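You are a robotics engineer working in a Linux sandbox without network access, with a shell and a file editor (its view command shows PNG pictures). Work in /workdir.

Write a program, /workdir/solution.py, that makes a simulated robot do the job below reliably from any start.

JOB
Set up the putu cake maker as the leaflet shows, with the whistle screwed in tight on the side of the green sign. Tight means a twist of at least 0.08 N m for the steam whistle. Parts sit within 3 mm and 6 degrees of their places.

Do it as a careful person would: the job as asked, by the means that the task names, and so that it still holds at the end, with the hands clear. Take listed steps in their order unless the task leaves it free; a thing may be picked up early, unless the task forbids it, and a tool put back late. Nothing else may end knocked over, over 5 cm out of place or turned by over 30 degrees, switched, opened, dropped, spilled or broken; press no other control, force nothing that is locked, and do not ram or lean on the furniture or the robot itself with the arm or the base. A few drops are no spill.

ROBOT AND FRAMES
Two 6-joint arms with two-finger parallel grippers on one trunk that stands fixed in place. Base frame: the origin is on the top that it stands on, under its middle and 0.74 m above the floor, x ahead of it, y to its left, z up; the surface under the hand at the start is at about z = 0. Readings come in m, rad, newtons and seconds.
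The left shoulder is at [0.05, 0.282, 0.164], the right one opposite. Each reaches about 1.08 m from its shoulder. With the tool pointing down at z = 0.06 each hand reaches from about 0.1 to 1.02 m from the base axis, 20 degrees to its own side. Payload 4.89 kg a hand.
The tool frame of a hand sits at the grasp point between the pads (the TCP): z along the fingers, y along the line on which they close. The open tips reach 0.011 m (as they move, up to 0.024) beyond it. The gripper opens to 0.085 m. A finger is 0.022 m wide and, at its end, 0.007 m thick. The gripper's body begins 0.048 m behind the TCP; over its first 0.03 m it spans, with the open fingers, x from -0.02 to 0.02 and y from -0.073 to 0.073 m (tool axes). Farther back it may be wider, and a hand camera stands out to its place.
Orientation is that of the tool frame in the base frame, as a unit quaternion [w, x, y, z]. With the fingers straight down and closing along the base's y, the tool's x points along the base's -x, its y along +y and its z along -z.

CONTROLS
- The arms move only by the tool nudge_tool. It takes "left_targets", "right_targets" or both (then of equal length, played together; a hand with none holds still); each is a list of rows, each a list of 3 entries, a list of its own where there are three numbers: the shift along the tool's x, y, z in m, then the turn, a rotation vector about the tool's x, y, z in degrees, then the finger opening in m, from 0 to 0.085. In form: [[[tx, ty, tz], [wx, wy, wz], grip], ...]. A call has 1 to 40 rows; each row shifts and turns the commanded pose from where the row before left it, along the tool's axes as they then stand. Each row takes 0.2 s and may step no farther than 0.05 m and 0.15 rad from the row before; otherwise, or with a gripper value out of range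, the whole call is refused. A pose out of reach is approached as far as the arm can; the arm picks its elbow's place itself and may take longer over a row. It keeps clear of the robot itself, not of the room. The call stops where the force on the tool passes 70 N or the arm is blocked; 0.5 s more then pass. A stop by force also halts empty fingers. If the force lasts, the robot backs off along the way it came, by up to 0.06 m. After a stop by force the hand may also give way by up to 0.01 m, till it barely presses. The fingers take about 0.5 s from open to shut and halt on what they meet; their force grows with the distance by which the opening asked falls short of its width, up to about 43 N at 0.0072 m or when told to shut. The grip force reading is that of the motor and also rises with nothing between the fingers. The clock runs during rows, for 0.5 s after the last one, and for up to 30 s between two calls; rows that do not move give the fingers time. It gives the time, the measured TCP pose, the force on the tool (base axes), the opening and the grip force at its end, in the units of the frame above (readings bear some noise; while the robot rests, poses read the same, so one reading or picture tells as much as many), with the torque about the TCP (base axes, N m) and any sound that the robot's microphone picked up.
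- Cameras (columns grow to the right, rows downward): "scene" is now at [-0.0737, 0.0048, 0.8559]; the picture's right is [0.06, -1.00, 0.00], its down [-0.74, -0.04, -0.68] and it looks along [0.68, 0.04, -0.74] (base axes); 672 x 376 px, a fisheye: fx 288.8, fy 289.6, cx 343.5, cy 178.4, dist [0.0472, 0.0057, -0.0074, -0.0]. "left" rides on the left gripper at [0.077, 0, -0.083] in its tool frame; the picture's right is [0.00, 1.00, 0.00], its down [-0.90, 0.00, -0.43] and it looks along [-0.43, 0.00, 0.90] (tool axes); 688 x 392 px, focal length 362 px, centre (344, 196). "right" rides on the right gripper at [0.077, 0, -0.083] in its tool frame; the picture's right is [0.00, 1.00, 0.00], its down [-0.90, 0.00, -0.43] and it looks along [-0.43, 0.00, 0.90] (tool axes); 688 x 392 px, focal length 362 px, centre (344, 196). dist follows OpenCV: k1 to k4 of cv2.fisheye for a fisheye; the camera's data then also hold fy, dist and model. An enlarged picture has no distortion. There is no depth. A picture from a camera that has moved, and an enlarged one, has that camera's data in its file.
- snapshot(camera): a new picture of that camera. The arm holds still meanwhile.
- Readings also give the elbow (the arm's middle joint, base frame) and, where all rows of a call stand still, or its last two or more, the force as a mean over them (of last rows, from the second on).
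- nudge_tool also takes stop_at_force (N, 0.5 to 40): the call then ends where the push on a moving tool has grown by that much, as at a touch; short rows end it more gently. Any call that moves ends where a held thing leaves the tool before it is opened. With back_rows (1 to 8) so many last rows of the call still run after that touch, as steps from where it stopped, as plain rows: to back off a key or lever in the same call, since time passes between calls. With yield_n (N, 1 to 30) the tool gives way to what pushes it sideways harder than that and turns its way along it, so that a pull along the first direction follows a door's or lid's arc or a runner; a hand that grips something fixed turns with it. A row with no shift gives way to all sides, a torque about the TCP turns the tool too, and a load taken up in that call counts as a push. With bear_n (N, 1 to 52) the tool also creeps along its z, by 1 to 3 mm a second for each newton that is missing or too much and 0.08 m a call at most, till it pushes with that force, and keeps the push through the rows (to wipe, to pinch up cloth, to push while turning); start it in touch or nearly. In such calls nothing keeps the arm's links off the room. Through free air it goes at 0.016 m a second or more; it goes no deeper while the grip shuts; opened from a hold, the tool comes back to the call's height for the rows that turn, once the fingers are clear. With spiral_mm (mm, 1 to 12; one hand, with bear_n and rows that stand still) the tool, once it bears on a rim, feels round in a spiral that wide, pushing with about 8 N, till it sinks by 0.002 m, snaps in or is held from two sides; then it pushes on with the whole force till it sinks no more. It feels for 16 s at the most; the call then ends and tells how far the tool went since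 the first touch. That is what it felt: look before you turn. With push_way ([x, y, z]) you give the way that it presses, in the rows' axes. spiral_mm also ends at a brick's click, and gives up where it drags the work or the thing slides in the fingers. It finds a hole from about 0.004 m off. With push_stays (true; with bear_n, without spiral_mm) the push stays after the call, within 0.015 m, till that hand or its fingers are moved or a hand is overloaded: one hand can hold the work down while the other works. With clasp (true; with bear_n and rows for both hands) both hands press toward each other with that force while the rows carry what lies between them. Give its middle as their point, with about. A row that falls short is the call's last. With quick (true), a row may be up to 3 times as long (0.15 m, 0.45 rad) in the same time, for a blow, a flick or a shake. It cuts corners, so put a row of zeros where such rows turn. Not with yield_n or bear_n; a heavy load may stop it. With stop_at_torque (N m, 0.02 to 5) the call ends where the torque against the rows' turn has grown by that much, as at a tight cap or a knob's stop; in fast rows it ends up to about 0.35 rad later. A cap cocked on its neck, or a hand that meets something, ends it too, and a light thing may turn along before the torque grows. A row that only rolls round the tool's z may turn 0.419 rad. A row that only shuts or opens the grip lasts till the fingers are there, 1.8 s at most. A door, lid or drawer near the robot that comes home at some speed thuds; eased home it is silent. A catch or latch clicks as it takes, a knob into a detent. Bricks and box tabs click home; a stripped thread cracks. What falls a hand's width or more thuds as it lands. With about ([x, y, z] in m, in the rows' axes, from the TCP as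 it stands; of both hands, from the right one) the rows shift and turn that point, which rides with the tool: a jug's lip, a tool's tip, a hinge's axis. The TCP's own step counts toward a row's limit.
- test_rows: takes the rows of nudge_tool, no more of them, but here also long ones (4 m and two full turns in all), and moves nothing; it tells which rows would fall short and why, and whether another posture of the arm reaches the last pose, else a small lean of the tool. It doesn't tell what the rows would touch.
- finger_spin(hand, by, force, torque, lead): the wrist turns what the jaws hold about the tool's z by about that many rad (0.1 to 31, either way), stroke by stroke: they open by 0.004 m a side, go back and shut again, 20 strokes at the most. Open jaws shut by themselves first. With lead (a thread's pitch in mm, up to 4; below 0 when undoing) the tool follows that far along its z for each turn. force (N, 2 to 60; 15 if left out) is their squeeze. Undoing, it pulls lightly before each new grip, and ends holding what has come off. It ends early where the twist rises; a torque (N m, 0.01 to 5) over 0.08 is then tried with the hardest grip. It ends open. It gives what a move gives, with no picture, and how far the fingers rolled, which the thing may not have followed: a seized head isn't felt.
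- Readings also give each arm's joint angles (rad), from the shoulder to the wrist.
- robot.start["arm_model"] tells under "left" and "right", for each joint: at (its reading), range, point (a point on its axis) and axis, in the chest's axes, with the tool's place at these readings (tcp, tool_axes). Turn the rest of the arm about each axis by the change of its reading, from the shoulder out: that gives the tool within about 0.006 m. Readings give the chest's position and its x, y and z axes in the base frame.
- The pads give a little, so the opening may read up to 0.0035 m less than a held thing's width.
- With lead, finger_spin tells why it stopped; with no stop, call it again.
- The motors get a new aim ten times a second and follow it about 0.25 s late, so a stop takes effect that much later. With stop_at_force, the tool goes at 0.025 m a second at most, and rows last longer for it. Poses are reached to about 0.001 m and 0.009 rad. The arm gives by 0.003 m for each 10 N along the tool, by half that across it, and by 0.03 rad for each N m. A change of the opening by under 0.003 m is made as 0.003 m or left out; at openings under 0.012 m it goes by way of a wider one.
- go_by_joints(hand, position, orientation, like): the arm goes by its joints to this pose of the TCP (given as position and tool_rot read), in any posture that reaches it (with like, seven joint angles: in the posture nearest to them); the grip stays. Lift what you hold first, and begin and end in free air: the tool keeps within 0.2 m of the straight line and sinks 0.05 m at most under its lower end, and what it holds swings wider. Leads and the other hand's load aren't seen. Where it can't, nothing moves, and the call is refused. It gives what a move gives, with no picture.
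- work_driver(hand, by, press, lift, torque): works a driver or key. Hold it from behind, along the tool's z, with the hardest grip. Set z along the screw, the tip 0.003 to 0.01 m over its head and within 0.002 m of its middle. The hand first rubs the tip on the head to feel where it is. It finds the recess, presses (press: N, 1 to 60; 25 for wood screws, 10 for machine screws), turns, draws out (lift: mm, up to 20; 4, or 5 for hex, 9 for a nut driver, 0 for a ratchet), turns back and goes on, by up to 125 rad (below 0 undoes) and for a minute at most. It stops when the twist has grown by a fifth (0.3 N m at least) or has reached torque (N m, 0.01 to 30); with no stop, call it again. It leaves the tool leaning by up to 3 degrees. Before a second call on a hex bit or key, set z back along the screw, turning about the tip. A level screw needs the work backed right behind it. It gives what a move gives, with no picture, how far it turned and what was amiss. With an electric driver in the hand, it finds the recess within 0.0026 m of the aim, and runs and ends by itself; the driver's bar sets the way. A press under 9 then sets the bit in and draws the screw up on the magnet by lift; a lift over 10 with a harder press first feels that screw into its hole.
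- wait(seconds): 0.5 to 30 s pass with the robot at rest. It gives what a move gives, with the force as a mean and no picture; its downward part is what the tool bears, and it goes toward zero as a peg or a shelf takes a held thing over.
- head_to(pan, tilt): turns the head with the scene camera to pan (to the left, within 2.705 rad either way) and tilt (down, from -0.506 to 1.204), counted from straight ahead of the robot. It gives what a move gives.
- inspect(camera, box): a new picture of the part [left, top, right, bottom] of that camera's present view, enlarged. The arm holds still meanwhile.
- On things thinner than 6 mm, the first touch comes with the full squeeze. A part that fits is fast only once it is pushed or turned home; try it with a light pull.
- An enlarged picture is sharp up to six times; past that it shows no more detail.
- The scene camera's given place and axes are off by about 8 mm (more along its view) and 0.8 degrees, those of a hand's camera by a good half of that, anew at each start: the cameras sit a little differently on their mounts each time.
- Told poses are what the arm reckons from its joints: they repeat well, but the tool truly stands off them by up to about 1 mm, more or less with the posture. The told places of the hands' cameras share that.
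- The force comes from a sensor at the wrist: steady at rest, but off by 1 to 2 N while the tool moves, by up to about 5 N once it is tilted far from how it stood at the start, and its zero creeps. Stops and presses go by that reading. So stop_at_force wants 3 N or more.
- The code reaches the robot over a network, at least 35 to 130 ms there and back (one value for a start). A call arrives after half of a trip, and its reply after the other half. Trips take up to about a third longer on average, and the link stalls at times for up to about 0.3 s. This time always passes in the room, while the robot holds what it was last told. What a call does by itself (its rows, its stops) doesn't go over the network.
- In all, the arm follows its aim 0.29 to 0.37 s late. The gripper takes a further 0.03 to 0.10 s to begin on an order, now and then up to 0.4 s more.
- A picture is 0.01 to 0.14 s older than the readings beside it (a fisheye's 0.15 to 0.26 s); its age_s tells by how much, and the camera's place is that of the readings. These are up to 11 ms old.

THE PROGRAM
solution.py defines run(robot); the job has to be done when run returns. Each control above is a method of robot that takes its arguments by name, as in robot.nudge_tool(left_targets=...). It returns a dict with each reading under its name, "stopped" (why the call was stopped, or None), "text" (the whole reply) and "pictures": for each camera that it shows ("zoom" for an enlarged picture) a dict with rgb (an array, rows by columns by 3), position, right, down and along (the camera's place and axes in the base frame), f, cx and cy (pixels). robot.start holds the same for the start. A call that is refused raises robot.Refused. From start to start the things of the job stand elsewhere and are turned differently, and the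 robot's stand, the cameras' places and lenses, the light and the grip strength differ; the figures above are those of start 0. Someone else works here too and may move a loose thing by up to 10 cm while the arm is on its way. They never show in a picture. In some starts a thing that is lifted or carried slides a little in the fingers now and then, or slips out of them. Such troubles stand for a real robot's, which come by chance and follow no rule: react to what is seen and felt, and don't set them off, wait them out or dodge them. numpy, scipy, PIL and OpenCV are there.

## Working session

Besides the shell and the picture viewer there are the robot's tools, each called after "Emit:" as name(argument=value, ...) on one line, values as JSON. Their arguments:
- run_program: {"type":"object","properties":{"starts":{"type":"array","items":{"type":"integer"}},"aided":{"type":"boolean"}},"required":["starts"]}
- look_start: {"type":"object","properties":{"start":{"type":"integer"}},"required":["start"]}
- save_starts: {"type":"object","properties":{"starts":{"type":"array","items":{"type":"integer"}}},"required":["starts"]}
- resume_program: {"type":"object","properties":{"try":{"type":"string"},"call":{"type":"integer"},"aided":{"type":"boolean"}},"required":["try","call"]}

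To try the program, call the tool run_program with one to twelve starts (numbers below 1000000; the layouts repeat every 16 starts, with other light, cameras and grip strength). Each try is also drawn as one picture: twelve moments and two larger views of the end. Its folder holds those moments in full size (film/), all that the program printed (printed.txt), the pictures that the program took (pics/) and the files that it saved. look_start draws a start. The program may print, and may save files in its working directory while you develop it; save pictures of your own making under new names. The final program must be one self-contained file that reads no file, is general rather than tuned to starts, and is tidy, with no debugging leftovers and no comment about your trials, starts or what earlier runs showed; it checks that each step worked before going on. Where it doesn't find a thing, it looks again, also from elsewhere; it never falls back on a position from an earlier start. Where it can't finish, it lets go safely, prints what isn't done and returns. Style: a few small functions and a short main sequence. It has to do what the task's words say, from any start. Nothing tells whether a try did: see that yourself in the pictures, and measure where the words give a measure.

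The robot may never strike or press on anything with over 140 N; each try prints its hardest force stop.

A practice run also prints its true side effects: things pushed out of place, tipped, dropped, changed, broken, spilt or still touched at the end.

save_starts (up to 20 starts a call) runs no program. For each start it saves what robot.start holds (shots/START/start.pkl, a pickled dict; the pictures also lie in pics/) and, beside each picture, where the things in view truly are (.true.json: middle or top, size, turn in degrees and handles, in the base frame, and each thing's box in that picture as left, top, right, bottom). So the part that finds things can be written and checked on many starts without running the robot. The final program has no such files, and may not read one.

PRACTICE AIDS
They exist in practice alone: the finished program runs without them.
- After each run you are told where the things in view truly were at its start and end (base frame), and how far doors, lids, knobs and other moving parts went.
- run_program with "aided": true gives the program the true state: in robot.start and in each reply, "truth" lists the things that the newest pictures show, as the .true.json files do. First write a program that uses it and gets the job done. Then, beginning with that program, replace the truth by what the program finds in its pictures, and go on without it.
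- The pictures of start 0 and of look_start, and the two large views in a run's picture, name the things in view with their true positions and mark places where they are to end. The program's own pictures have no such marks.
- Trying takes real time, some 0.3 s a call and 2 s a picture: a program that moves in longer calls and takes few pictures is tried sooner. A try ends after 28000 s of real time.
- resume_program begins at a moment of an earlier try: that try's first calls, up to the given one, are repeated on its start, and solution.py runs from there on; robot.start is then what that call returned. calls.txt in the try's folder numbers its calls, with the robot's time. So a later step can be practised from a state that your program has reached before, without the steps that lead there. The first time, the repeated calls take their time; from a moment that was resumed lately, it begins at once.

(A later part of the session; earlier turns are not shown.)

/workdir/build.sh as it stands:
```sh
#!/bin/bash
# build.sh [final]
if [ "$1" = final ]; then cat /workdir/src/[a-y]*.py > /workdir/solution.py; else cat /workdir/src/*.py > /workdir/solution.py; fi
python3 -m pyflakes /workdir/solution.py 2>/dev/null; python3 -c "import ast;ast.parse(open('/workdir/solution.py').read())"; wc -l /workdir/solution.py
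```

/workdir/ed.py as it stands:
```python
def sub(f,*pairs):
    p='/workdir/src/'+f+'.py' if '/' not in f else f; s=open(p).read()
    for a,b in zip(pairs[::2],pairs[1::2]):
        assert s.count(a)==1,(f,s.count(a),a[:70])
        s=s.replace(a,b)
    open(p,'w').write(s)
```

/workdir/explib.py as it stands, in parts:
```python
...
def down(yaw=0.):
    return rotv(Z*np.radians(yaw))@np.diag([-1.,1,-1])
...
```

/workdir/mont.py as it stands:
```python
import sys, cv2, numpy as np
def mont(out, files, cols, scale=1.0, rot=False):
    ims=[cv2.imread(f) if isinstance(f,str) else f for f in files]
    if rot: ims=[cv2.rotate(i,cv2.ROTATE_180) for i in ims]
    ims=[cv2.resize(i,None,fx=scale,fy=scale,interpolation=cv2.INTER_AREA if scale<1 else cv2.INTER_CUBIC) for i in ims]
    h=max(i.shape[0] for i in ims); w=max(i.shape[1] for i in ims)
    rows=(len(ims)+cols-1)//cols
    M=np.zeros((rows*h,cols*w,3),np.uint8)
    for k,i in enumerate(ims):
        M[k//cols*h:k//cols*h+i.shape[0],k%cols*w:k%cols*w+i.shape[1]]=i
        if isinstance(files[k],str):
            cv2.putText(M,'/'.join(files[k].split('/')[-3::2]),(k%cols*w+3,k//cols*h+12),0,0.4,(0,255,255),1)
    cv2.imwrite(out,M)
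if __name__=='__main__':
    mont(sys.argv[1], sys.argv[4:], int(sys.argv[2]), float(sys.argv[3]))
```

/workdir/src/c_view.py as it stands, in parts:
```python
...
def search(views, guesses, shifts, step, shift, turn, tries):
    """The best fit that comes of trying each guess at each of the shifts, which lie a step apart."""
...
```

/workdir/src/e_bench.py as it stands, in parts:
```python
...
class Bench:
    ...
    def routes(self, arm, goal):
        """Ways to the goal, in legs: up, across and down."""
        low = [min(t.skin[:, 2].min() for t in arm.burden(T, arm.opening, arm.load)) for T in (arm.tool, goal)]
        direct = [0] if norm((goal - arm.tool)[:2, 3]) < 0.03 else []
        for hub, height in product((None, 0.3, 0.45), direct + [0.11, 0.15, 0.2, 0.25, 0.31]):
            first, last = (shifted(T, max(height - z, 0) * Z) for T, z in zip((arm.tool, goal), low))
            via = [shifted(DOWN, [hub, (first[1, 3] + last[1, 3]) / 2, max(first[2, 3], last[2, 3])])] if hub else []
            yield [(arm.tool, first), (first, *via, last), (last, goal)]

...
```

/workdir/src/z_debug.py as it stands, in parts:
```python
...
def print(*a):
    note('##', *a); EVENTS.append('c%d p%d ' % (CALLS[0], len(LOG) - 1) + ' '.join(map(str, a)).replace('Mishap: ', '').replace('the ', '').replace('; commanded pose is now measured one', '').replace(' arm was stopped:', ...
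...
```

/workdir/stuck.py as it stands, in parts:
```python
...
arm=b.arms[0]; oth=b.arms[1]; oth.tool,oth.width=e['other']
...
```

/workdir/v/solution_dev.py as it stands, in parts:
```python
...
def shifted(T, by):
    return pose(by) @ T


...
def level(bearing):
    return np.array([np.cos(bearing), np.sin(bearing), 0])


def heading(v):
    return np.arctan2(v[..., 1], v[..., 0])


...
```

```bash
cd /workdir && python - <<'EOF'
from ed import sub
sub('src/e_bench.py','''        """Ways to the goal, in legs: up, across and down."""
''','''        """Ways to the goal, in legs: up, across and down. The later ones slant away from the shoulder."""
''','''        for hub, height in product((None, 0.3, 0.45), direct + [0.11, 0.15, 0.2, 0.25, 0.31]):
            first, last = (shifted(T, max(height - z, 0) * Z) for T, z in zip((arm.tool, goal), low))
''','''        for away, hub, height in product((0, 0.08), (None, 0.3, 0.45), direct + [0.11, 0.15, 0.2, 0.25, 0.31]):
            first, last = (shifted(T, max(height - z, 0) * Z + away * level(heading(T[:3, 3] - arm.base)))
                           for T, z in zip((arm.tool, goal), low))
''')
EOF
python stuck.py | tail -17; awk '/^c2(5[8-9]|[6-8][0-9]) /' runs/041_start1054/log.txt | cut -c1-200
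```

```text
26 1 -0.104 [0.22  0.272 0.165] links -0.005 nozzle; hand 0.040 arm roll -0.52 out 0.272
20 0 0.04 [0.239 0.253 0.11 ] links 0.008 table; hand 0.040 arm roll -0.59 out 0.293
20 0 0.04 [0.239 0.253 0.124] links 0.008 table; hand 0.040 arm roll -0.59 out 0.293
21 0 0.04 [0.234 0.258 0.129] links 0.008 table; hand 0.040 arm roll -0.58 out 0.288
23 0 0.04 [0.23  0.263 0.126] links 0.008 table; hand 0.040 arm roll -0.56 out 0.283
24 0 0.04 [0.228 0.264 0.13 ] links 0.008 table; hand 0.040 arm roll -0.55 out 0.281
25 0 0.04 [0.239 0.253 0.11 ] links 0.008 table; hand 0.040 arm roll -0.59 out 0.293
25 0 0.04 [0.239 0.253 0.124] links 0.008 table; hand 0.040 arm roll -0.59 out 0.293
26 0 0.04 [0.234 0.258 0.129] links 0.008 table; hand 0.040 arm roll -0.58 out 0.288
28 0 0.04 [0.23  0.263 0.126] links 0.008 table; hand 0.040 arm roll -0.56 out 0.283
29 0 0.04 [0.228 0.264 0.13 ] links 0.008 table; hand 0.040 arm roll -0.55 out 0.281
24 0 0.04 [0.239 0.253 0.11 ] links 0.008 table; hand 0.040 arm roll -0.59 out 0.293
24 0 0.04 [0.239 0.253 0.124] links 0.008 table; hand 0.040 arm roll -0.59 out 0.293
25 0 0.04 [0.234 0.258 0.129] links 0.008 table; hand 0.040 arm roll -0.58 out 0.288
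27 0 0.04 [0.23  0.263 0.126] links 0.008 table; hand 0.040 arm roll -0.56 out 0.283
28 0 0.04 [0.228 0.264 0.13 ] links 0.008 table; hand 0.040 arm roll -0.55 out 0.281
links 0.008 table; hand 0.040 arm roll -0.52 out 0.272
c258 t537 p69 sight maker [ 201.1 -177.1   75.6] tilt 0 yaw -6.1 score 0.62 moved [ 0.1  0.9 -0.4] 0.4 deg err [ 0.1  0.9 -0.9] (true tilt 0)
c258 t537 p69 identify [ 316. -189.   76.] -> nozzle [ 313.4 -196.    95.2] tilt 1 yaw 0.0 score 0.01 err [ 68.4 -14.   -0.8] (true tilt 0)
c258 t537 p69 recheck False nozzle [ 306.5 -188.7   95.9] tilt 0 yaw -5.8 score 0.01 moved [0. 0. 0.] 0.0 deg err [61.5 -6.7 -0.1] (true tilt 0)
c258 t537 p69 sits False [-0.1 -0.4  0.9] 0.3 deg
c263 t548 p70 sight maker [ 201.9 -177.4   77. ] tilt 0 yaw -6.1 score 0.60 moved [ 0.8 -0.3  1.4] 0.1 deg err [0.9 0.7 0.5] (true tilt 0)
c263 t548 p70 load nozzle [ 307.  -188.1  144.5] tilt 1 yaw -21.0 score 0.48 slid [0.  0.5 0.4] 1.3 deg err [ 1.  -0.1  1.5] (true tilt 1)
c267 t555 p70    feel went [  0.4   0.1 -17.1] short of goal [0.5 0.1 5.5] [-0.3, -0.7, 1.1]
c269 t559 p70 put nozzle  [106.   0. -14.] [ 0.5 -0.   0.5]
c270 t559 p71 sight maker [ 202.7 -177.1   76.7] tilt 0 yaw -6.1 score 0.64 moved [ 0.8  0.2 -0.3] 0.1 deg err [1.7 0.9 0.2] (true tilt 0)
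c270 t559 p71 recheck True nozzle [ 308.3 -188.6   96.7] tilt 1 yaw -21.1 score 0.57 moved [ 0.7 -0.1 -0.1] 0.8 deg err [ 1.3 -0.6  0.7] (true tilt 0)
c270 t559 p71 sits True [ 0.2 -0.3  0.5] 0.5 deg
c270 t559 p71 ======== fill strainer
c275 t574 p72 recheck True strainer [303.2 242.   22.4] tilt 0 yaw -0.0 score 0.63 moved [-0.1  0.7 -0.5] 0.8 deg err [ 0.2 -0.  -0.6] (true tilt 0)
c278 t578 p72 reached right lean 0 grasp [-0.   0.  29.4] slant 0 w 0.027
c280 t581 p72 took strainer grip 26.9 -> 26.9
c283 t586 p73 sight maker [ 201.6 -177.7   75.4] tilt 0 yaw -5.7 score 0.61 moved [-1.1 -0.6 -1.3] 0.4 deg err [ 0.6  0.4 -1.1] (true tilt 0)
c283 t586 p73 load strainer [  96.4 -164.3  162.1] tilt 0 yaw -6.2 score 0.51 slid [-0.4  0.5  0.4] 0.6 deg err [ 0.4 -0.3 -0.9] (true tilt 1)
c287 t594 p73    feel went [-0.2 -0.6 -9.8] short of goal [ 0.2 -0.1 10.4] [0.5, 0.3, 0.7]
c289 t597 p73 put strainer  [-106.    0.   14.] [0.2 0.  5.4]
```

```bash
cd /workdir && for r in 215 1045 1054; do echo == $r; grep -B3 -A9 "Mishap: the fingers missed" runs/041_start$r/log.txt | grep -v "raised" | cut -c1-190; done; grep -A2 "put strainer  \[-106" runs/041_start1054/log.txt | cut -c1-190; python - <<'EOF'
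import re,glob,numpy as np,collections
for f in sorted(glob.glob('/workdir/runs/041_*/log.txt')):
    S=collections.defaultdict(list)
    for l in open(f):
        m=re.search(r'(recheck True|load|sight|large) (\w+) .*score ([\d.]+)',l)
        if m: S[m[1][0]+'-'+m[2][:3]].append(float(m[3]))
    print(f.split('/')[-2][4:],' '.join('%s %.2f'%(k,min(v)) for k,v in sorted(S.items())))
EOF
```

```text
== 215
c129 t297 p36 recheck True nozzle [474.1  73.9  31. ] tilt 1 yaw -0.0 score 0.69 moved [-0.2 -1.7 -0.4] 0.7 deg err [ 0.1 -0.1 -1. ] (true tilt 0)
c132 t301 p36 reached left lean 1 grasp [-0.   0.  44.7] slant 0 w 0.045
c135 t306 p36 ## Mishap: the fingers missed the nozzle.
c144 t314 p39 recheck True strainer [238.8 160.3  21.9] tilt 1 yaw 0.1 score 0.53 moved [-1.7 -0.4  0.9] 0.7 deg err [-1.2  1.3 -1.1] (true tilt 0)
c145 t314 p40 identify [474.  74.  11.] -> nozzle [471.5  41.7  17.8] tilt 49 yaw -89.9 score 0.27 err [ 1.5 21.7 -9.2] (true tilt 61)
c145 t314 p40 recheck False nozzle [474.1  73.9  31. ] tilt 1 yaw -0.0 score 0.27 moved [0. 0. 0.] 0.0 deg err [ 4.1 53.9  4. ] (true tilt 61)
c146 t314 p41 identify [468.  15.  13.] -> nozzle [469.2  20.7  26.8] tilt 61 yaw 89.9 score 0.50 err [-0.8  0.7 -0.2] (true tilt 61)
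c146 t314 p41 scanned [474.  73.   0.] mmmmnnnssss
c146 t314 p41 ======== fill nozzle
c149 t323 p42 sight maker [228.7 -73.   74.8] tilt 0 yaw -72.9 score 0.61 moved [ 1.  -0.3 -1.2] 0.3 deg err [ 0.7 -0.  -1.7] (true tilt 0)
c149 t323 p42 identify [224. -31.  76.] -> nozzle [225.8 -58.   96.1] tilt 3 yaw -0.0 score 0.02 err [ 28.8 -86.    0.1] (true tilt 0)
c149 t323 p42 recheck False nozzle [214.7 -30.7  95.6] tilt 0 yaw -72.9 score 0.02 moved [0. 0. 0.] 0.0 deg err [ 17.7 -58.7  -0.4] (true tilt 0)
== 1045
c72 t132 p26 recheck True lid [ 429.9 -130.3   29.7] tilt 0 yaw -90.1 score 0.80 moved [-2.6 -0.3  2.1] 1.0 deg err [-0.1 -0.3 -0.3] (true tilt 0)
c75 t136 p26 reached right lean 0 grasp [-0.   4.  28.2] slant 0 w 0.022
c78 t140 p26 ## Mishap: the fingers missed the lid.
c83 t147 p27 find again lid
c86 t151 p28 large lid [ 425.4 -190.5   31. ] tilt 0 yaw -90.2 score 0.77 err [ 0.4 -0.5  1. ] (true tilt 0)
c89 t156 p29 scanned [ 434. -131.    0.] mmmmnnnnssssw
c89 t156 p29 ======== fill lid
c93 t160 p31 sight boiler [ 258.4 -137.7   49.3] tilt 0 yaw -103.5 score 0.75 moved [0.2 0.3 0.2] 0.0 deg err [ 1.4  0.3 -0.7] (true tilt 0)
c96 t165 p32 recheck True lid [ 424.9 -190.8   29.6] tilt 0 yaw -90.1 score 0.79 moved [-0.5 -0.3 -1.3] 0.1 deg err [-0.1 -0.8 -0.4] (true tilt 0)
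c99 t169 p32 reached right lean 1 grasp [-0.   4.  28.2] slant 0 w 0.022
c101 t172 p32 took lid grip 21.6 -> 21.6
c104 t175 p33 load lid [ 258.3 -137.5  139.8] tilt 0 yaw -103.2 score 0.60 slid [0.1 0.5 0.3] 0.1 deg err [ 0.3 -0.5 -0.2] (true tilt 0)
== 1054
c155 t349 p50 recheck True nozzle [259.6 326.5  31.3] tilt 0 yaw -0.0 score 0.55 moved [-0.8 -1.5  0.7] 0.6 deg err [-0.4 -0.5 -0.7] (true tilt 0)
c158 t353 p50 reached right lean 15 grasp [-0.  -2.8 44.3] slant 15 w 0.045
c161 t358 p50 ## Mishap: the fingers missed the nozzle.
c172 t371 p53 identify [260. 327.  12.] -> nozzle [230.2 319.9  31.2] tilt 1 yaw 0.0 score 0.00 err [24.2 67.9  4.2] (true tilt 61)
c172 t371 p53 recheck False nozzle [259.6 326.5  31.3] tilt 0 yaw -0.0 score 0.00 moved [0. 0. 0.] 0.0 deg err [53.6 74.5  4.3] (true tilt 61)
c173 t371 p54 identify [205. 251.  13.] -> nozzle [207.3 254.2  26.4] tilt 61 yaw 45.2 score 0.55 err [ 1.3  2.2 -0.6] (true tilt 61)
c174 t371 p55 identify [196. 311.  13.] -> mould [170.3 292.7  43.3] tilt 2 yaw -0.0 score 0.04 err [-34.7 600.7   1.3] (true tilt 0)
c174 t371 p55 scanned [260. 316.   0.] mmmmnnnssss
c174 t371 p55 ======== fill nozzle
c179 t383 p56 sight maker [ 201.1 -177.8   75.9] tilt 0 yaw -5.7 score 0.61 moved [-0.1  0.2  0.5] 0.2 deg err [ 0.1  0.2 -0.6] (true tilt 0)
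c179 t383 p56 identify [ 167. -174.   75.] -> nozzle [ 185.8 -182.    95.2] tilt 2 yaw 0.0 score 0.02 err [ 90.8 -15.   -0.8] (true tilt 0)
c179 t383 p56 recheck False nozzle [ 157.5 -173.8   94.8] tilt 0 yaw -5.5 score 0.02 moved [0. 0. 0.] 0.0 deg err [62.5 -6.8 -1.2] (true tilt 0)
c289 t597 p73 put strainer  [-106.    0.   14.] [0.2 0.  5.4]
c290 t597 p74 sight maker [ 201.4 -177.6   75.3] tilt 0 yaw -5.7 score 0.62 moved [-0.2  0.1 -0.1] 0.1 deg err [ 0.4  0.5 -1.2] (true tilt 0)
c290 t597 p74 recheck True strainer [  96.7 -166.3  114.5] tilt 1 yaw -5.7 score 0.48 moved [ 0.4  0.8 -5.1] 0.6 deg err [ 0.7 -0.3 -0.5] (true tilt 0)
start1011 l-boa 0.57 l-boi 0.54 l-lea 0.69 l-lid 0.43 l-mou 0.46 l-noz 0.43 l-str 0.50 l-whi 0.45 r-lid 0.76 r-mou 0.47 r-noz 0.51 r-str 0.44 r-whi 0.41 s-boi 0.81 s-mak 0.40
start1020 l-boa 0.49 l-boi 0.52 l-lea 0.63 l-lid 0.37 l-mou 0.40 l-noz 0.49 l-str 0.44 l-whi 0.55 r-boi 0.45 r-lid 0.60 r-mou 0.48 r-noz 0.59 r-str 0.46 r-whi 0.47 s-boi 0.77 s-mak 0.46
start1024 l-boa 0.53 l-boi 0.62 l-lea 0.54 l-lid 0.57 l-mou 0.43 l-noz 0.52 l-str 0.49 l-whi 0.49 r-boi 0.52 r-lid 0.59 r-mou 0.56 r-noz 0.59 r-str 0.48 r-whi 0.42 s-boi 0.79 s-mak 0.45
start1039 l-boa 0.61 l-boi 0.61 l-lea 0.68 l-lid 0.49 l-mou 0.43 l-noz 0.46 l-str 0.46 l-whi 0.42 r-lid 0.68 r-mou 0.49 r-noz 0.46 r-str 0.43 r-whi 0.41 s-boi 0.69 s-mak 0.37
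start1045 l-boa 0.49 l-boi 0.51 l-lea 0.63 l-lid 0.48 l-mou 0.44 l-noz 0.50 l-str 0.50 l-whi 0.56 r-boi 0.33 r-lid 0.69 r-mou 0.53 r-noz 0.51 r-str 0.51 r-whi 0.50 s-boi 0.75 s-mak 0.43
start1052 l-boa 0.57 l-boi 0.56 l-lea 0.67 l-lid 0.51 l-mou 0.47 l-noz 0.56 l-str 0.53 l-whi 0.52 r-boi 0.47 r-lid 0.70 r-mou 0.54 r-noz 0.53 r-str 0.55 r-whi 0.54 s-boi 0.81 s-mak 0.51
start1054 l-boa 0.50 l-boi 0.48 l-lea 0.67 l-lid 0.49 l-mou 0.51 l-noz 0.48 l-str 0.44 l-whi 0.51 r-boi 0.48 r-lid 0.63 r-mou 0.47 r-noz 0.49 r-str 0.46 r-whi 0.48 s-boi 0.71 s-mak 0.36
start1059 l-boa 0.55 l-boi 0.53 l-lea 0.54 l-lid 0.42 l-mou 0.50 l-noz 0.53 l-str 0.50 l-whi 0.57 r-lid 0.77 r-mou 0.49 r-noz 0.51 r-str 0.49 r-whi 0.56 s-boi 0.85 s-mak 0.47
start1077 l-boa 0.48 l-boi 0.55 l-lea 0.64 l-lid 0.50 l-mou 0.46 l-noz 0.52 l-str 0.52 l-whi 0.55 r-boi 0.36 r-lid 0.76 r-mou 0.59 r-noz 0.53 r-str 0.50 r-whi 0.49 s-boi 0.80 s-mak 0.42
start215 l-boa 0.54 l-boi 0.57 l-lea 0.58 l-lid 0.58 l-mou 0.40 l-noz 0.51 l-str 0.46 l-whi 0.45 r-lid 0.67 r-mou 0.50 r-noz 0.52 r-str 0.46 r-whi 0.53 s-boi 0.81 s-mak 0.49
```

```bash
cd /workdir && ./build.sh final && cp -r src old/src_ctx10b && awk 'length>120' solution.py | wc -l && grep -n "open(\|pickle\|truth\|debug" solution.py
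```

```text
1586 /workdir/solution.py
0
```

Emit:
run_program(starts=[300,301,302,303,304,305,306,307,308,309,310,311])

```text
start 300: the program ran to its end; ended at 826 s after 407 calls; force stops 0; side effects: none; picture: runs/042_start300/film.png
truly, at the start (base frame, m): putu boiler middle [0.167, -0.044, 0.05], turned 82.0 degrees; boiler lid middle [0.43, -0.03, 0.03], turned -90.0 degrees; brass strainer middle [0.212, 0.222, 0.023], turned 135.0 degrees; putu bamboo mould middle [0.273, -0.254, 0.042], turned 9.0 degrees; steam nozzle middle [0.296, 0.175, 0.034], turned -90.0 degrees; brass strainer middle [0.402, 0.284, 0.023], turned -37.0 degrees; putu bamboo mould middle [0.372, -0.408, 0.042], turned 177.0 degrees; steam nozzle middle [0.488, 0.242, 0.032], turned 164.0 degrees; brass strainer middle [0.391, 0.211, 0.023], turned 108.0 degrees; putu bamboo mould middle [0.391, -0.271, 0.042], turned -81.0 degrees; steam nozzle middle [0.498, 0.335, 0.032], turned 14.0 degrees; brass strainer middle [0.339, 0.344, 0.023], turned -72.0 degrees; putu bamboo mould middle [0.477, -0.305, 0.042], turned -170.0 degrees; steam whistle middle [0.295, -0.34, 0.049], turned -90.0 degrees; blue work board middle [0.335, -0.03, 0.014], turned -90.0 degrees; putu cake maker leaflet middle [0.635, 0.21, 0.133], turned -90.0 degrees
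truly, at the end (base frame, m): putu boiler middle [0.204, -0.049, 0.05], turned 82.0 degrees; boiler lid middle [0.203, -0.049, 0.095], turned 82.0 degrees; steam nozzle middle [0.196, -0.093, 0.096], turned 158.0 degrees; brass strainer middle [0.187, -0.155, 0.115], turned 9.0 degrees; putu bamboo mould middle [0.186, -0.154, 0.136], turned 1.0 degrees; steam nozzle middle [0.187, -0.155, 0.096], turned -98.0 degrees; brass strainer middle [0.208, -0.006, 0.115], turned -29.0 degrees; putu bamboo mould middle [0.219, 0.055, 0.136], turned -147.0 degrees; steam nozzle middle [0.209, -0.006, 0.096], turned 111.0 degrees; brass strainer middle [0.196, -0.093, 0.115], turned 25.0 degrees; putu bamboo mould middle [0.196, -0.093, 0.136], turned -43.0 degrees; steam nozzle middle [0.219, 0.055, 0.096], turned -23.0 degrees; brass strainer middle [0.219, 0.055, 0.115], turned -67.0 degrees; putu bamboo mould middle [0.209, -0.006, 0.136], turned -163.0 degrees; steam whistle middle [0.243, -0.055, 0.111], turned -94.0 degrees
Mishap: the fingers missed the nozzle.
The putu cake maker is set up.

start 301: the program ran to its end; ended at 739 s after 376 calls; force stops 0; side effects: none; picture: runs/042_start301/film.png
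truly, at the start (base frame, m): putu boiler middle [0.226, -0.059, 0.05], turned -121.0 degrees; boiler lid middle [0.43, -0.03, 0.03], turned -90.0 degrees; steam nozzle middle [0.22, 0.175, 0.034], turned -90.0 degrees; putu bamboo mould middle [0.216, -0.303, 0.042], turned -128.0 degrees; steam nozzle middle [0.297, 0.356, 0.032], turned -91.0 degrees; brass strainer middle [0.49, 0.267, 0.023], turned -15.0 degrees; putu bamboo mould middle [0.298, -0.424, 0.042], turned 147.0 degrees; steam nozzle middle [0.487, 0.334, 0.032], turned -75.0 degrees; brass strainer middle [0.375, 0.231, 0.023], turned -176.0 degrees; putu bamboo mould middle [0.393, -0.347, 0.042], turned 132.0 degrees; steam nozzle middle [0.324, 0.132, 0.027], turned -120.0 degrees; brass strainer middle [0.493, 0.185, 0.023], turned 7.0 degrees; putu bamboo mould middle [0.546, -0.404, 0.019], turned -97.0 degrees; steam whistle middle [0.295, -0.34, 0.049], turned -90.0 degrees; blue work board middle [0.335, -0.03, 0.014], turned -90.0 degrees; putu cake maker leaflet middle [0.629, 0.178, 0.133], turned -89.0 degrees
truly, at the end (base frame, m): putu boiler middle [0.226, -0.059, 0.05], turned -121.0 degrees; boiler lid middle [0.225, -0.058, 0.095], turned -121.0 degrees; steam nozzle middle [0.279, 0.033, 0.096], turned -91.0 degrees; brass strainer middle [0.171, -0.15, 0.115], turned 34.0 degrees; putu bamboo mould middle [0.279, 0.033, 0.136], turned 21.0 degrees; steam nozzle middle [0.248, -0.021, 0.096], turned -61.0 degrees; brass strainer middle [0.201, -0.096, 0.115], turned -10.0 degrees; putu bamboo mould middle [0.201, -0.097, 0.136], turned 142.0 degrees; steam nozzle middle [0.202, -0.096, 0.096], turned -29.0 degrees; putu bamboo mould middle [0.248, -0.021, 0.136],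 turned 146.0 degrees; steam nozzle middle [0.171, -0.15, 0.096], turned -76.0 degrees; brass strainer middle [0.247, -0.021, 0.115], turned 7.0 degrees; putu bamboo mould middle [0.171, -0.15, 0.136], turned 89.0 degrees; steam whistle middle [0.191, -0.038, 0.111], turned -105.0 degrees
The putu cake maker is set up.

start 302: the program ran to its end; ended at 1014 s after 507 calls; force stops 0; side effects: none; picture: runs/042_start302/film.png
truly, at the start (base frame, m): putu boiler middle [0.129, -0.192, 0.047], turned -5.0 degrees; boiler lid middle [0.428, -0.037, 0.03], turned -91.0 degrees; steam nozzle middle [0.26, 0.327, 0.032], turned 89.0 degrees; putu bamboo mould middle [0.205, -0.308, 0.042], turned -136.0 degrees; steam nozzle middle [0.296, 0.169, 0.034], turned -91.0 degrees; brass strainer middle [0.377, 0.31, 0.023], turned -31.0 degrees; putu bamboo mould middle [0.305, -0.444, 0.042], turned -138.0 degrees; steam nozzle middle [0.385, 0.129, 0.029], turned -167.0 degrees; brass strainer middle [0.303, 0.242, 0.023], turned -23.0 degrees; putu bamboo mould middle [0.341, -0.321, 0.042], turned -127.0 degrees; steam nozzle middle [0.492, 0.179, 0.027], turned 50.0 degrees; brass strainer middle [0.482, 0.256, 0.023], turned 97.0 degrees; putu bamboo mould middle [0.428, -0.29, 0.042], turned -163.0 degrees; steam whistle middle [0.29, -0.346, 0.049], turned -91.0 degrees; putu cake maker leaflet middle [0.625, 0.215, 0.133], turned -90.0 degrees; blue work board middle [0.333, -0.036, 0.014], turned -91.0 degrees
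truly, at the end (base frame, m): putu boiler middle [0.196, -0.179, 0.05], turned -3.0 degrees; boiler lid middle [0.196, -0.178, 0.095], turned -3.0 degrees; steam nozzle middle [0.151, -0.176, 0.096], turned -49.0 degrees; brass strainer middle [0.392, 0.043, 0.023], turned 111.0 degrees; putu bamboo mould middle [0.205, -0.308, 0.042], turned -136.0 degrees; steam nozzle middle [0.09, -0.172, 0.096], turned -94.0 degrees; brass strainer middle [0.151, -0.175, 0.115], turned -21.0 degrees; putu bamboo mould middle [0.305, -0.444, 0.042], turned -138.0 degrees; steam nozzle middle [0.24, -0.18, 0.096], turned -7.0 degrees; brass strainer middle [0.089, -0.172, 0.115], turned -26.0 degrees; putu bamboo mould middle [0.341, -0.321, 0.042], turned -127.0 degrees; steam nozzle middle [0.46, -0.115, 0.027], turned 128.0 degrees; brass strainer middle [0.239, -0.179, 0.115], turned 83.0 degrees; putu bamboo mould middle [0.428, -0.29, 0.042], turned -163.0 degrees; steam whistle middle [0.194, -0.218, 0.111], turned -55.0 degrees
Mishap: the strainer doesn't sit.
Mishap: the maker is no longer where it was.
Mishap: the maker is no longer where it was.
Mishap: the maker is no longer where it was.
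Mishap: the strainer doesn't go in.
Mishap: the strainer doesn't go in.
Mishap: the strainer doesn't go in.
Mishap: the strainer doesn't go in.
Not done, since the strainer doesn't go in. Still to be fitted: strainer, mould, mould, mould, mould.

start 303: the program ran to its end; ended at 721 s after 342 calls; force stops 0; side effects: none; picture: runs/042_start303/film.png
truly, at the start (base frame, m): putu boiler middle [0.198, -0.19, 0.05], turned 140.0 degrees; boiler lid middle [0.532, -0.191, 0.028], turned -171.0 degrees; steam nozzle middle [0.23, 0.274, 0.032], turned -144.0 degrees; brass strainer middle [0.155, 0.239, 0.019], turned 64.0 degrees; steam nozzle middle [0.341, 0.277, 0.032], turned -163.0 degrees; brass strainer middle [0.494, 0.01, 0.023], turned -148.0 degrees; putu bamboo mould middle [0.411, -0.33, 0.042], turned 156.0 degrees; steam nozzle middle [0.385, 0.172, 0.027], turned 180.0 degrees; brass strainer middle [0.47, 0.163, 0.023], turned -49.0 degrees; putu bamboo mould middle [0.351, -0.448, 0.042], turned -21.0 degrees; steam nozzle middle [0.488, 0.288, 0.032], turned 32.0 degrees; brass strainer middle [0.485, 0.093, 0.023], turned 173.0 degrees; putu bamboo mould middle [0.492, -0.374, 0.042], turned -51.0 degrees; steam whistle middle [0.295, -0.39, 0.049], turned -90.0 degrees; putu cake maker leaflet middle [0.635, 0.16, 0.133], turned -90.0 degrees; blue work board middle [0.335, -0.08, 0.014], turned -90.0 degrees
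truly, at the end (base frame, m): putu boiler middle [0.198, -0.19, 0.05], turned 140.0 degrees; boiler lid middle [0.198, -0.19, 0.095], turned 140.0 degrees; steam nozzle middle [0.28, -0.258, 0.096], turned 86.0 degrees; brass strainer middle [0.116, -0.122, 0.115], turned 157.0 degrees; putu bamboo mould middle [0.232, -0.218, 0.136], turned 108.0 degrees; steam nozzle middle [0.232, -0.218, 0.096], turned 157.0 degrees; brass strainer middle [0.279, -0.258, 0.115], turned -140.0 degrees; putu bamboo mould middle [0.28, -0.258, 0.136], turned 161.0 degrees; steam nozzle middle [0.117, -0.122, 0.096], turned -81.0 degrees; brass strainer middle [0.164, -0.161, 0.115], turned 139.0 degrees; putu bamboo mould middle [0.164, -0.161, 0.136], turned -16.0 degrees; steam nozzle middle [0.165, -0.161, 0.096], turned -127.0 degrees; brass strainer middle [0.233, -0.218, 0.115], turned 164.0 degrees; putu bamboo mould middle [0.116, -0.121, 0.136], turned -46.0 degrees; steam whistle middle [0.224, -0.16, 0.111], turned -83.0 degrees
The putu cake maker is set up.

start 304: the program ran to its end; ended at 694 s after 361 calls; force stops 0; side effects: none; picture: runs/042_start304/film.png
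truly, at the start (base frame, m): putu boiler middle [0.212, -0.15, 0.05], turned -81.0 degrees; boiler lid middle [0.533, -0.195, 0.028], turned 169.0 degrees; steam nozzle middle [0.225, 0.22, 0.032], turned 123.0 degrees; brass strainer middle [0.171, 0.08, 0.02], turned 179.0 degrees; putu bamboo mould middle [0.217, -0.458, 0.042], turned 60.0 degrees; steam nozzle middle [0.31, 0.075, 0.034], turned -90.0 degrees; brass strainer middle [0.441, 0.01, 0.023], turned 136.0 degrees; putu bamboo mould middle [0.338, -0.379, 0.042], turned 151.0 degrees; steam nozzle middle [0.381, 0.116, 0.032], turned -113.0 degrees; brass strainer middle [0.448, 0.142, 0.023], turned -84.0 degrees; putu bamboo mould middle [0.327, -0.495, 0.042], turned 39.0 degrees; steam nozzle middle [0.359, 0.232, 0.032], turned -22.0 degrees; brass strainer middle [0.457, 0.247, 0.023], turned -89.0 degrees; putu bamboo mould middle [0.498, -0.402, 0.042], turned -146.0 degrees; steam whistle middle [0.31, -0.44, 0.049], turned -90.0 degrees; putu cake maker leaflet middle [0.635, 0.11, 0.133], turned -90.0 degrees
truly, at the end (base frame, m): putu boiler middle [0.227, -0.135, 0.05], turned -81.0 degrees; boiler lid middle [0.228, -0.135, 0.095], turned -81.0 degrees; steam nozzle middle [0.235, -0.179, 0.096], turned 159.0 degrees; brass strainer middle [0.243, -0.239, 0.115], turned -98.0 degrees; putu bamboo mould middle [0.221, -0.091, 0.136], turned 24.0 degrees; steam nozzle middle [0.212, -0.03, 0.096], turned -90.0 degrees; brass strainer middle [0.213, -0.03, 0.115], turned 130.0 degrees; putu bamboo mould middle [0.213, -0.029, 0.136], turned 143.0 degrees; steam nozzle middle [0.221, -0.092, 0.096], turned 175.0 degrees; brass strainer middle [0.221, -0.092, 0.115], turned -87.0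 degrees; putu bamboo mould middle [0.235, -0.179, 0.136], turned 59.0 degrees; steam nozzle middle [0.243, -0.239, 0.096], turned -67.0 degrees; brass strainer middle [0.235, -0.179, 0.115], turned -98.0 degrees; putu bamboo mould middle [0.243, -0.239, 0.136], turned -176.0 degrees; steam whistle middle [0.188, -0.141, 0.111], turned -48.0 degrees
The putu cake maker is set up.

start 305: the program ran to its end; ended at 774 s after 395 calls; force stops 0; side effects: none; picture: runs/042_start305/film.png
truly, at the start (base frame, m): putu boiler middle [0.275, -0.23, 0.05], turned -90.0 degrees; boiler lid middle [0.43, -0.23, 0.03], turned -90.0 degrees; steam nozzle middle [0.249, 0.126, 0.032], turned 145.0 degrees; brass strainer middle [0.173, -0.016, 0.023], turned -180.0 degrees; putu bamboo mould middle [0.26, -0.463, 0.042], turned -132.0 degrees; steam nozzle middle [0.296, 0.011, 0.032], turned -142.0 degrees; brass strainer middle [0.348, 0.151, 0.023], turned -174.0 degrees; putu bamboo mould middle [0.363, -0.529, 0.042], turned -19.0 degrees; steam nozzle middle [0.372, -0.025, 0.034], turned -90.0 degrees; brass strainer middle [0.319, 0.089, 0.023], turned -47.0 degrees; putu bamboo mould middle [0.375, -0.416, 0.042], turned -117.0 degrees; steam nozzle middle [0.442, 0.02, 0.027], turned -65.0 degrees; brass strainer middle [0.427, 0.146, 0.023], turned 121.0 degrees; putu bamboo mould middle [0.472, -0.519, 0.042], turned -167.0 degrees; putu cake maker leaflet middle [0.627, -0.018, 0.133], turned -89.0 degrees; blue work board middle [0.335, -0.23, 0.014], turned -90.0 degrees
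truly, at the end (base frame, m): putu boiler middle [0.299, -0.223, 0.05], turned -90.0 degrees; boiler lid middle [0.299, -0.223, 0.095], turned -90.0 degrees; steam nozzle middle [0.298, -0.179, 0.096], turned -138.0 degrees; brass strainer middle [0.173, -0.016, 0.023], turned -180.0 degrees; putu bamboo mould middle [0.26, -0.463, 0.042], turned -132.0 degrees; steam nozzle middle [0.298, -0.116, 0.096], turned -142.0 degrees; brass strainer middle [0.348, 0.151, 0.023], turned -174.0 degrees; putu bamboo mould middle [0.363, -0.529, 0.042], turned -19.0 degrees; steam nozzle middle [0.378, -0.125, 0.027], turned 160.0 degrees; brass strainer middle [0.319, 0.089, 0.023], turned -47.0 degrees; putu bamboo mould middle [0.375, -0.416, 0.042], turned -117.0 degrees; steam nozzle middle [0.3, -0.266, 0.096], turned 133.0 degrees; brass strainer middle [0.427, 0.146, 0.023], turned 121.0 degrees; putu bamboo mould middle [0.472, -0.519, 0.042], turned -167.0 degrees; steam whistle middle [0.259, -0.223, 0.111], turned -58.0 degrees
Mishap: the right arm was stopped: stopped in row 7 (right hand): the held thing left the tool; the commanded pose is now the measured one.
Mishap: the right arm was stopped: stopped in row 5 (right hand): the held thing left the tool; the commanded pose is now the measured one.
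Mishap: there is no way to grip a nozzle.
Mishap: there is no way to grip a nozzle.
Mishap: there is no way to grip a nozzle.
Mishap: there is no way to grip a nozzle.
Mishap: there is no way to grip a nozzle.
Mishap: there is no way to grip a nozzle.
Mishap: there is no way to grip a nozzle.
Mishap: there is no way to grip a nozzle.
Not done, since there is no way to grip a nozzle. Still to be fitted: nozzle, strainer, strainer, strainer, strainer, mould, mould, mould, mould.

start 306: the program ran to its end; ended at 734 s after 373 calls; force stops 0; side effects: none; picture: runs/042_start306/film.png
truly, at the start (base frame, m): putu boiler middle [0.249, -0.168, 0.05], turned 108.0 degrees; boiler lid middle [0.43, -0.105, 0.03], turned -91.0 degrees; steam nozzle middle [0.175, 0.117, 0.032], turned -117.0 degrees; brass strainer middle [0.232, 0.268, 0.023], turned 9.0 degrees; putu bamboo mould middle [0.204, -0.388, 0.042], turned 12.0 degrees; steam nozzle middle [0.299, 0.102, 0.034], turned -91.0 degrees; brass strainer middle [0.301, 0.187, 0.023], turned -91.0 degrees; putu bamboo mould middle [0.428, -0.412, 0.042], turned -84.0 degrees; steam nozzle middle [0.463, 0.232, 0.032], turned 71.0 degrees; brass strainer middle [0.366, 0.138, 0.023], turned -124.0 degrees; putu bamboo mould middle [0.548, -0.348, 0.018], turned 91.0 degrees; steam nozzle middle [0.336, 0.255, 0.032], turned -167.0 degrees; brass strainer middle [0.495, 0.087, 0.023], turned 142.0 degrees; putu bamboo mould middle [0.348, -0.442, 0.042], turned 32.0 degrees; steam whistle middle [0.29, -0.412, 0.049], turned -91.0 degrees; putu cake maker leaflet middle [0.635, 0.16, 0.133], turned -90.0 degrees
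truly, at the end (base frame, m): putu boiler middle [0.249, -0.168, 0.05], turned 108.0 degrees; boiler lid middle [0.249, -0.168, 0.095], turned 108.0 degrees; steam nozzle middle [0.263, -0.21, 0.096], turned -175.0 degrees; brass strainer middle [0.234, -0.125, 0.115], turned -122.0 degrees; putu bamboo mould middle [0.283, -0.268, 0.136], turned 15.0 degrees; steam nozzle middle [0.282, -0.268, 0.096], turned -88.0 degrees; brass strainer middle [0.217, -0.067, 0.115], turned -88.0 degrees; putu bamboo mould middle [0.234, -0.126, 0.136], turned -81.0 degrees; steam nozzle middle [0.216, -0.067, 0.096], turned 30.0 degrees; brass strainer middle [0.282, -0.268, 0.115], turned -30.0 degrees; putu bamboo mould middle [0.216, -0.066, 0.136], turned -58.0 degrees; steam nozzle middle [0.235, -0.126, 0.096], turned 152.0 degrees; brass strainer middle [0.263, -0.21, 0.115], turned 143.0 degrees; putu bamboo mould middle [0.263, -0.21, 0.136], turned 5.0 degrees; steam whistle middle [0.287, -0.156, 0.111], turned -80.0 degrees
The putu cake maker is set up.

start 307: the program ran to its end; ended at 755 s after 399 calls; force stops 0; side effects: none; picture: runs/042_start307/film.png
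truly, at the start (base frame, m): putu boiler middle [0.274, -0.146, 0.05], turned -92.0 degrees; boiler lid middle [0.435, -0.195, 0.03], turned -100.0 degrees; steam nozzle middle [0.177, 0.12, 0.032], turned 82.0 degrees; brass strainer middle [0.193, 0.225, 0.023], turned 148.0 degrees; steam nozzle middle [0.456, 0.013, 0.032], turned -72.0 degrees; brass strainer middle [0.303, 0.144, 0.023], turned -92.0 degrees; putu bamboo mould middle [0.331, -0.543, 0.042], turned -141.0 degrees; steam nozzle middle [0.38, 0.102, 0.027], turned 110.0 degrees; brass strainer middle [0.438, 0.227, 0.023], turned -10.0 degrees; putu bamboo mould middle [0.342, -0.406, 0.042], turned 102.0 degrees; steam nozzle middle [0.365, 0.168, 0.032], turned -173.0 degrees; brass strainer middle [0.353, 0.234, 0.023], turned 121.0 degrees; putu bamboo mould middle [0.457, -0.423, 0.042], turned 28.0 degrees; putu cake maker leaflet middle [0.635, 0.11, 0.133], turned -90.0 degrees
truly, at the end (base frame, m): putu boiler middle [0.274, -0.145, 0.05], turned -92.0 degrees; boiler lid middle [0.273, -0.145, 0.095], turned -92.0 degrees; steam nozzle middle [0.274, -0.101, 0.096], turned 139.0 degrees; brass strainer middle [0.274, -0.101, 0.115], turned -91.0 degrees; putu bamboo mould middle [0.272, -0.189, 0.136], turned -105.0 degrees; steam nozzle middle [0.276, -0.039, 0.096], turned -74.0 degrees; brass strainer middle [0.277, -0.039, 0.115], turned -94.0 degrees; putu bamboo mould middle [0.27, -0.251, 0.136], turned -98.0 degrees; steam nozzle middle [0.27, -0.251, 0.096], turned -51.0 degrees; brass strainer middle [0.27, -0.251, 0.115], turned 1.0 degrees; putu bamboo mould middle [0.276, -0.038, 0.136], turned 100.0 degrees; steam nozzle middle [0.272, -0.189, 0.096], turned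 141.0 degrees; brass strainer middle [0.272, -0.189, 0.115], turned 121.0 degrees; putu bamboo mould middle [0.274, -0.101, 0.136], turned 71.0 degrees; steam whistle middle [0.233, -0.144, 0.111], turned -93.0 degrees
The putu cake maker is set up.

start 308: the program ran to its end; ended at 805 s after 412 calls; force stops 0; side effects: none; picture: runs/042_start308/film.png
truly, at the start (base frame, m): putu boiler middle [0.165, -0.199, 0.049], turned 5.0 degrees; boiler lid middle [0.437, -0.151, 0.03], turned -89.0 degrees; steam nozzle middle [0.17, 0.071, 0.032], turned -43.0 degrees; brass strainer middle [0.229, 0.191, 0.023], turned 37.0 degrees; putu bamboo mould middle [0.23, -0.411, 0.042], turned -4.0 degrees; steam nozzle middle [0.329, 0.227, 0.032], turned -147.0 degrees; brass strainer middle [0.371, 0.09, 0.023], turned 141.0 degrees; putu bamboo mould middle [0.356, -0.443, 0.042], turned -91.0 degrees; steam nozzle middle [0.33, -0.03, 0.032], turned -7.0 degrees; brass strainer middle [0.36, 0.159, 0.023], turned 15.0 degrees; putu bamboo mould middle [0.343, -0.355, 0.042], turned 27.0 degrees; steam nozzle middle [0.496, 0.057, 0.027], turned 48.0 degrees; brass strainer middle [0.46, 0.196, 0.023], turned 119.0 degrees; putu bamboo mould middle [0.32, -0.516, 0.042], turned -72.0 degrees; steam whistle middle [0.307, -0.463, 0.049], turned -89.0 degrees; blue work board middle [0.342, -0.152, 0.014], turned -89.0 degrees
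truly, at the end (base frame, m): putu boiler middle [0.208, -0.159, 0.05], turned 4.0 degrees; boiler lid middle [0.208, -0.159, 0.095], turned 5.0 degrees; steam nozzle middle [0.102, -0.167, 0.096], turned -39.0 degrees; brass strainer middle [0.164, -0.162, 0.115], turned 13.0 degrees; putu bamboo mould middle [0.103, -0.167, 0.136], turned 26.0 degrees; steam nozzle middle [0.252, -0.156, 0.096], turned -141.0 degrees; brass strainer middle [0.103, -0.167, 0.115], turned -122.0 degrees; putu bamboo mould middle [0.252, -0.156, 0.136], turned -87.0 degrees; steam nozzle middle [0.164, -0.162, 0.096], turned -47.0 degrees; brass strainer middle [0.252, -0.156, 0.115], turned 17.0 degrees; putu bamboo mould middle [0.165, -0.162, 0.136], turned 32.0 degrees; steam nozzle middle [0.314, -0.151, 0.096], turned -144.0 degrees; brass strainer middle [0.314, -0.152, 0.115], turned 127.0 degrees; putu bamboo mould middle [0.314, -0.151, 0.136], turned -53.0 degrees; steam whistle middle [0.211, -0.199, 0.111], turned -22.0 degrees
Mishap: the left arm was stopped: stopped in row 11 (left hand): the held thing left the tool; the commanded pose is now the measured one.
The putu cake maker is set up.

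start 309: the program ran to its end; ended at 757 s after 398 calls; force stops 0; side effects: none; picture: runs/042_start309/film.png
truly, at the start (base frame, m): putu boiler middle [0.241, -0.15, 0.05], turned -104.0 degrees; boiler lid middle [0.43, -0.13, 0.03], turned -90.0 degrees; steam nozzle middle [0.22, 0.075, 0.034], turned -90.0 degrees; brass strainer middle [0.187, 0.172, 0.023], turned 151.0 degrees; putu bamboo mould middle [0.207, -0.383, 0.042], turned 137.0 degrees; steam nozzle middle [0.441, 0.234, 0.032], turned 88.0 degrees; brass strainer middle [0.296, 0.16, 0.023], turned -90.0 degrees; putu bamboo mould middle [0.282, -0.39, 0.042], turned 147.0 degrees; steam nozzle middle [0.415, 0.05, 0.033], turned 97.0 degrees; brass strainer middle [0.346, 0.227, 0.023], turned 98.0 degrees; putu bamboo mould middle [0.327, -0.484, 0.042], turned 83.0 degrees; steam nozzle middle [0.494, 0.054, 0.032], turned 54.0 degrees; brass strainer middle [0.364, 0.143, 0.023], turned -112.0 degrees; putu bamboo mould middle [0.466, -0.383, 0.042], turned 75.0 degrees; steam whistle middle [0.295, -0.44, 0.049], turned -90.0 degrees; blue work board middle [0.335, -0.13, 0.014], turned -90.0 degrees
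truly, at the end (base frame, m): putu boiler middle [0.257, -0.138, 0.05], turned -103.0 degrees; boiler lid middle [0.257, -0.138, 0.095], turned -103.0 degrees; steam nozzle middle [0.281, -0.035, 0.096], turned -58.0 degrees; brass strainer middle [0.247, -0.181, 0.115], turned 61.0 degrees; putu bamboo mould middle [0.28, -0.035, 0.136], turned 109.0 degrees; steam nozzle middle [0.234, -0.242, 0.096], turned 150.0 degrees; brass strainer middle [0.281, -0.035, 0.115], turned -88.0 degrees; putu bamboo mould middle [0.267, -0.095, 0.136], turned 176.0 degrees; steam nozzle middle [0.267, -0.095, 0.096], turned 146.0 degrees; brass strainer middle [0.234, -0.242, 0.115], turned 57.0 degrees; putu bamboo mould middle [0.234, -0.242, 0.136], turned 130.0 degrees; steam nozzle middle [0.247, -0.181, 0.096], turned -2.0 degrees; brass strainer middle [0.267, -0.095, 0.115], turned -109.0 degrees; putu bamboo mould middle [0.247, -0.181, 0.136], turned 77.0 degrees; steam whistle middle [0.218, -0.129, 0.111], turned -26.0 degrees
Mishap: the fingers missed the mould.
The putu cake maker is set up.

start 310: the program ran to its end; ended at 719 s after 366 calls; force stops 0; side effects: none; picture: runs/042_start310/film.png
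truly, at the start (base frame, m): putu boiler middle [0.276, -0.178, 0.05], turned -90.0 degrees; boiler lid middle [0.517, -0.3, 0.029], turned -172.0 degrees; steam nozzle middle [0.176, 0.036, 0.032], turned 127.0 degrees; brass strainer middle [0.19, 0.178, 0.023], turned -35.0 degrees; steam nozzle middle [0.418, -0.154, 0.032], turned -148.0 degrees; brass strainer middle [0.334, 0.205, 0.023], turned 53.0 degrees; putu bamboo mould middle [0.332, -0.386, 0.042], turned 12.0 degrees; steam nozzle middle [0.31, 0.093, 0.032], turned 104.0 degrees; brass strainer middle [0.467, 0.183, 0.023], turned 158.0 degrees; steam nozzle middle [0.469, -0.072, 0.032], turned 45.0 degrees; brass strainer middle [0.417, 0.096, 0.023], turned 119.0 degrees; putu bamboo mould middle [0.408, -0.428, 0.042], turned 43.0 degrees; putu cake maker leaflet middle [0.632, 0.018, 0.133], turned -90.0 degrees; blue work board middle [0.336, -0.178, 0.014], turned -90.0 degrees
truly, at the end (base frame, m): putu boiler middle [0.276, -0.178, 0.05], turned -90.0 degrees; boiler lid middle [0.275, -0.178, 0.095], turned -90.0 degrees; steam nozzle middle [0.275, -0.072, 0.096], turned 127.0 degrees; brass strainer middle [0.275, -0.134, 0.115], turned -142.0 degrees; putu bamboo mould middle [0.276, -0.222, 0.136], turned 150.0 degrees; steam nozzle middle [0.275, -0.284, 0.096], turned 62.0 degrees; brass strainer middle [0.275, -0.222, 0.115], turned 56.0 degrees; putu bamboo mould middle [0.274, -0.072, 0.136], turned 14.0 degrees; steam nozzle middle [0.275, -0.222, 0.096], turned 58.0 degrees; brass strainer middle [0.275, -0.284, 0.115], turned 158.0 degrees; putu bamboo mould middle [0.275, -0.284, 0.136], turned 165.0 degrees; steam nozzle middle [0.275, -0.134, 0.096], turned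 164.0 degrees; brass strainer middle [0.274, -0.072, 0.115], turned 123.0 degrees; putu bamboo mould middle [0.274, -0.134, 0.136], turned -1.0 degrees; steam whistle middle [0.235, -0.178, 0.111], turned -73.0 degrees
Mishap: the fingers missed the nozzle.
The putu cake maker is set up.

start 311: the program ran to its end; ended at 725 s after 357 calls; force stops 0; side effects: none; picture: runs/042_start311/film.png
truly, at the start (base frame, m): putu boiler middle [0.228, -0.073, 0.05], turned -73.0 degrees; boiler lid middle [0.489, -0.172, 0.03], turned 7.0 degrees; steam nozzle middle [0.185, 0.272, 0.032], turned -108.0 degrees; brass strainer middle [0.24, 0.159, 0.023], turned -133.0 degrees; steam nozzle middle [0.468, 0.153, 0.032], turned -149.0 degrees; brass strainer middle [0.338, 0.257, 0.023], turned 104.0 degrees; putu bamboo mould middle [0.345, -0.461, 0.042], turned -61.0 degrees; steam nozzle middle [0.423, -0.048, 0.032], turned 118.0 degrees; brass strainer middle [0.402, 0.064, 0.023], turned -177.0 degrees; putu bamboo mould middle [0.458, -0.374, 0.042], turned 142.0 degrees; steam nozzle middle [0.474, 0.074, 0.032], turned 91.0 degrees; brass strainer middle [0.469, 0.273, 0.023], turned -158.0 degrees; putu bamboo mould middle [0.39, -0.388, 0.042], turned -162.0 degrees; steam whistle middle [0.284, -0.411, 0.049], turned -91.0 degrees
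truly, at the end (base frame, m): putu boiler middle [0.229, -0.073, 0.05], turned -73.0 degrees; boiler lid middle [0.228, -0.073, 0.095], turned -73.0 degrees; steam nozzle middle [0.258, -0.174, 0.096], turned 14.0 degrees; brass strainer middle [0.198, 0.029, 0.115], turned -76.0 degrees; putu bamboo mould middle [0.199, 0.029, 0.136], turned -149.0 degrees; steam nozzle middle [0.24, -0.115, 0.096], turned -178.0 degrees; brass strainer middle [0.239, -0.115, 0.115], turned 104.0 degrees; putu bamboo mould middle [0.257, -0.174, 0.136], turned -90.0 degrees; steam nozzle middle [0.198, 0.029, 0.096], turned 119.0 degrees; brass strainer middle [0.215, -0.03, 0.115], turned -85.0 degrees; putu bamboo mould middle [0.24, -0.115, 0.136], turned 143.0 degrees; steam nozzle middle [0.216, -0.03, 0.096], turned 32.0 degrees; brass strainer middle [0.258, -0.174, 0.115], turned -158.0 degrees; putu bamboo mould middle [0.215, -0.029, 0.136], turned 168.0 degrees; steam whistle middle [0.19, -0.084, 0.111], turned -75.0 degrees
The putu cake maker is set up.
```

```bash
cd /workdir; ls runs/042_start302/pics/*.png | xargs -n1 basename | tr '\n' ' ' | sed 's/.png//g; s/_zoom/z/g; s/_right/R/g; s/_left/L/g'; echo; ls runs/042_start305/pics/*.png | xargs -n1 basename | tr '\n' ' ' | sed 's/.png//g; s/_zoom/z/g; s/_right/R/g; s/_left/L/g'
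```

```text
000L 000R 000_scene 008z 015z 017L 018R 022R 026R 027z 028z 030z 031z 033z 037R 038z 039z 040z 042z 043z 050L 051z 052z 054z 055z 057z 058z 065z 078z 079z 082R 086z 087z 091z 100z 108z 112z 115z 125z 133z 136z 147z 150z 159z 167z 170z 174z 177z 186z 194z 197z 201z 209z 218z 223z 232z 240z 245z 254z 261z 264z 273z 280z 286z 294z 301z 305z 313z 320z 328R 331R 332z 333z 334z 337z 342R 346R 347z 348z 349z 352z 357R 360R 361z 362z 363z 366z 374L 377L 378z 379z 384z 388R 389z 392R 393z 394z 395z 400L 405R 406z 412L 413z 414z 415z 416z 417z 418z 423z 432z 444L 447L 448z 452z 457z 466z 474z 487L 490L 491z 492z 493z 498z 501z 514L 517L 518z 521z 526z 539L 542L 543z 544z 545z 550z 
000L 000R 000_scene 008z 015z 017L 018R 022R 026R 027z 028z 030z 031z 033z 037R 038z 039z 040z 042z 049L 050z 051z 052z 053z 055z 056z 064z 076z 077z 081R 084R 088z 089z 093z 102z 110z 113z 117R 118z 119z 123R 129L 130z 136R 137z 138z 141z 150z 158z 162z 173z 176z 189R 192R 193z 194z 200z 206z 209z 217z 225z 228z 231z 244L 247L 248z 249z 255z 258z 261z 270z 277z 281z 286z 295z 302z 308z 313R 316R 317z 320z 324z 329R 332R 333z 336z 340z 345R 348R 351z 354z 360R 365L 366z 367z 372z 375z 383L 388R 389z 392z 398z 405R 408R 409z 412z 416z 421R 424R 425z 428z 431z 436R 440R 441z 
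```

```bash
cd /workdir && P=runs/042_start302/pics; python mont.py v/a.png 4 0.46 $P/{232,240,245,254,261,264,273,280,286,294,301,305,313,320}_zoom.png $P/{328,331}_right.png $P/{332,333,334,337}_zoom.png $P/{342,346}_right.png $P/{352,366}_zoom.png
```

```text
(no output)
```

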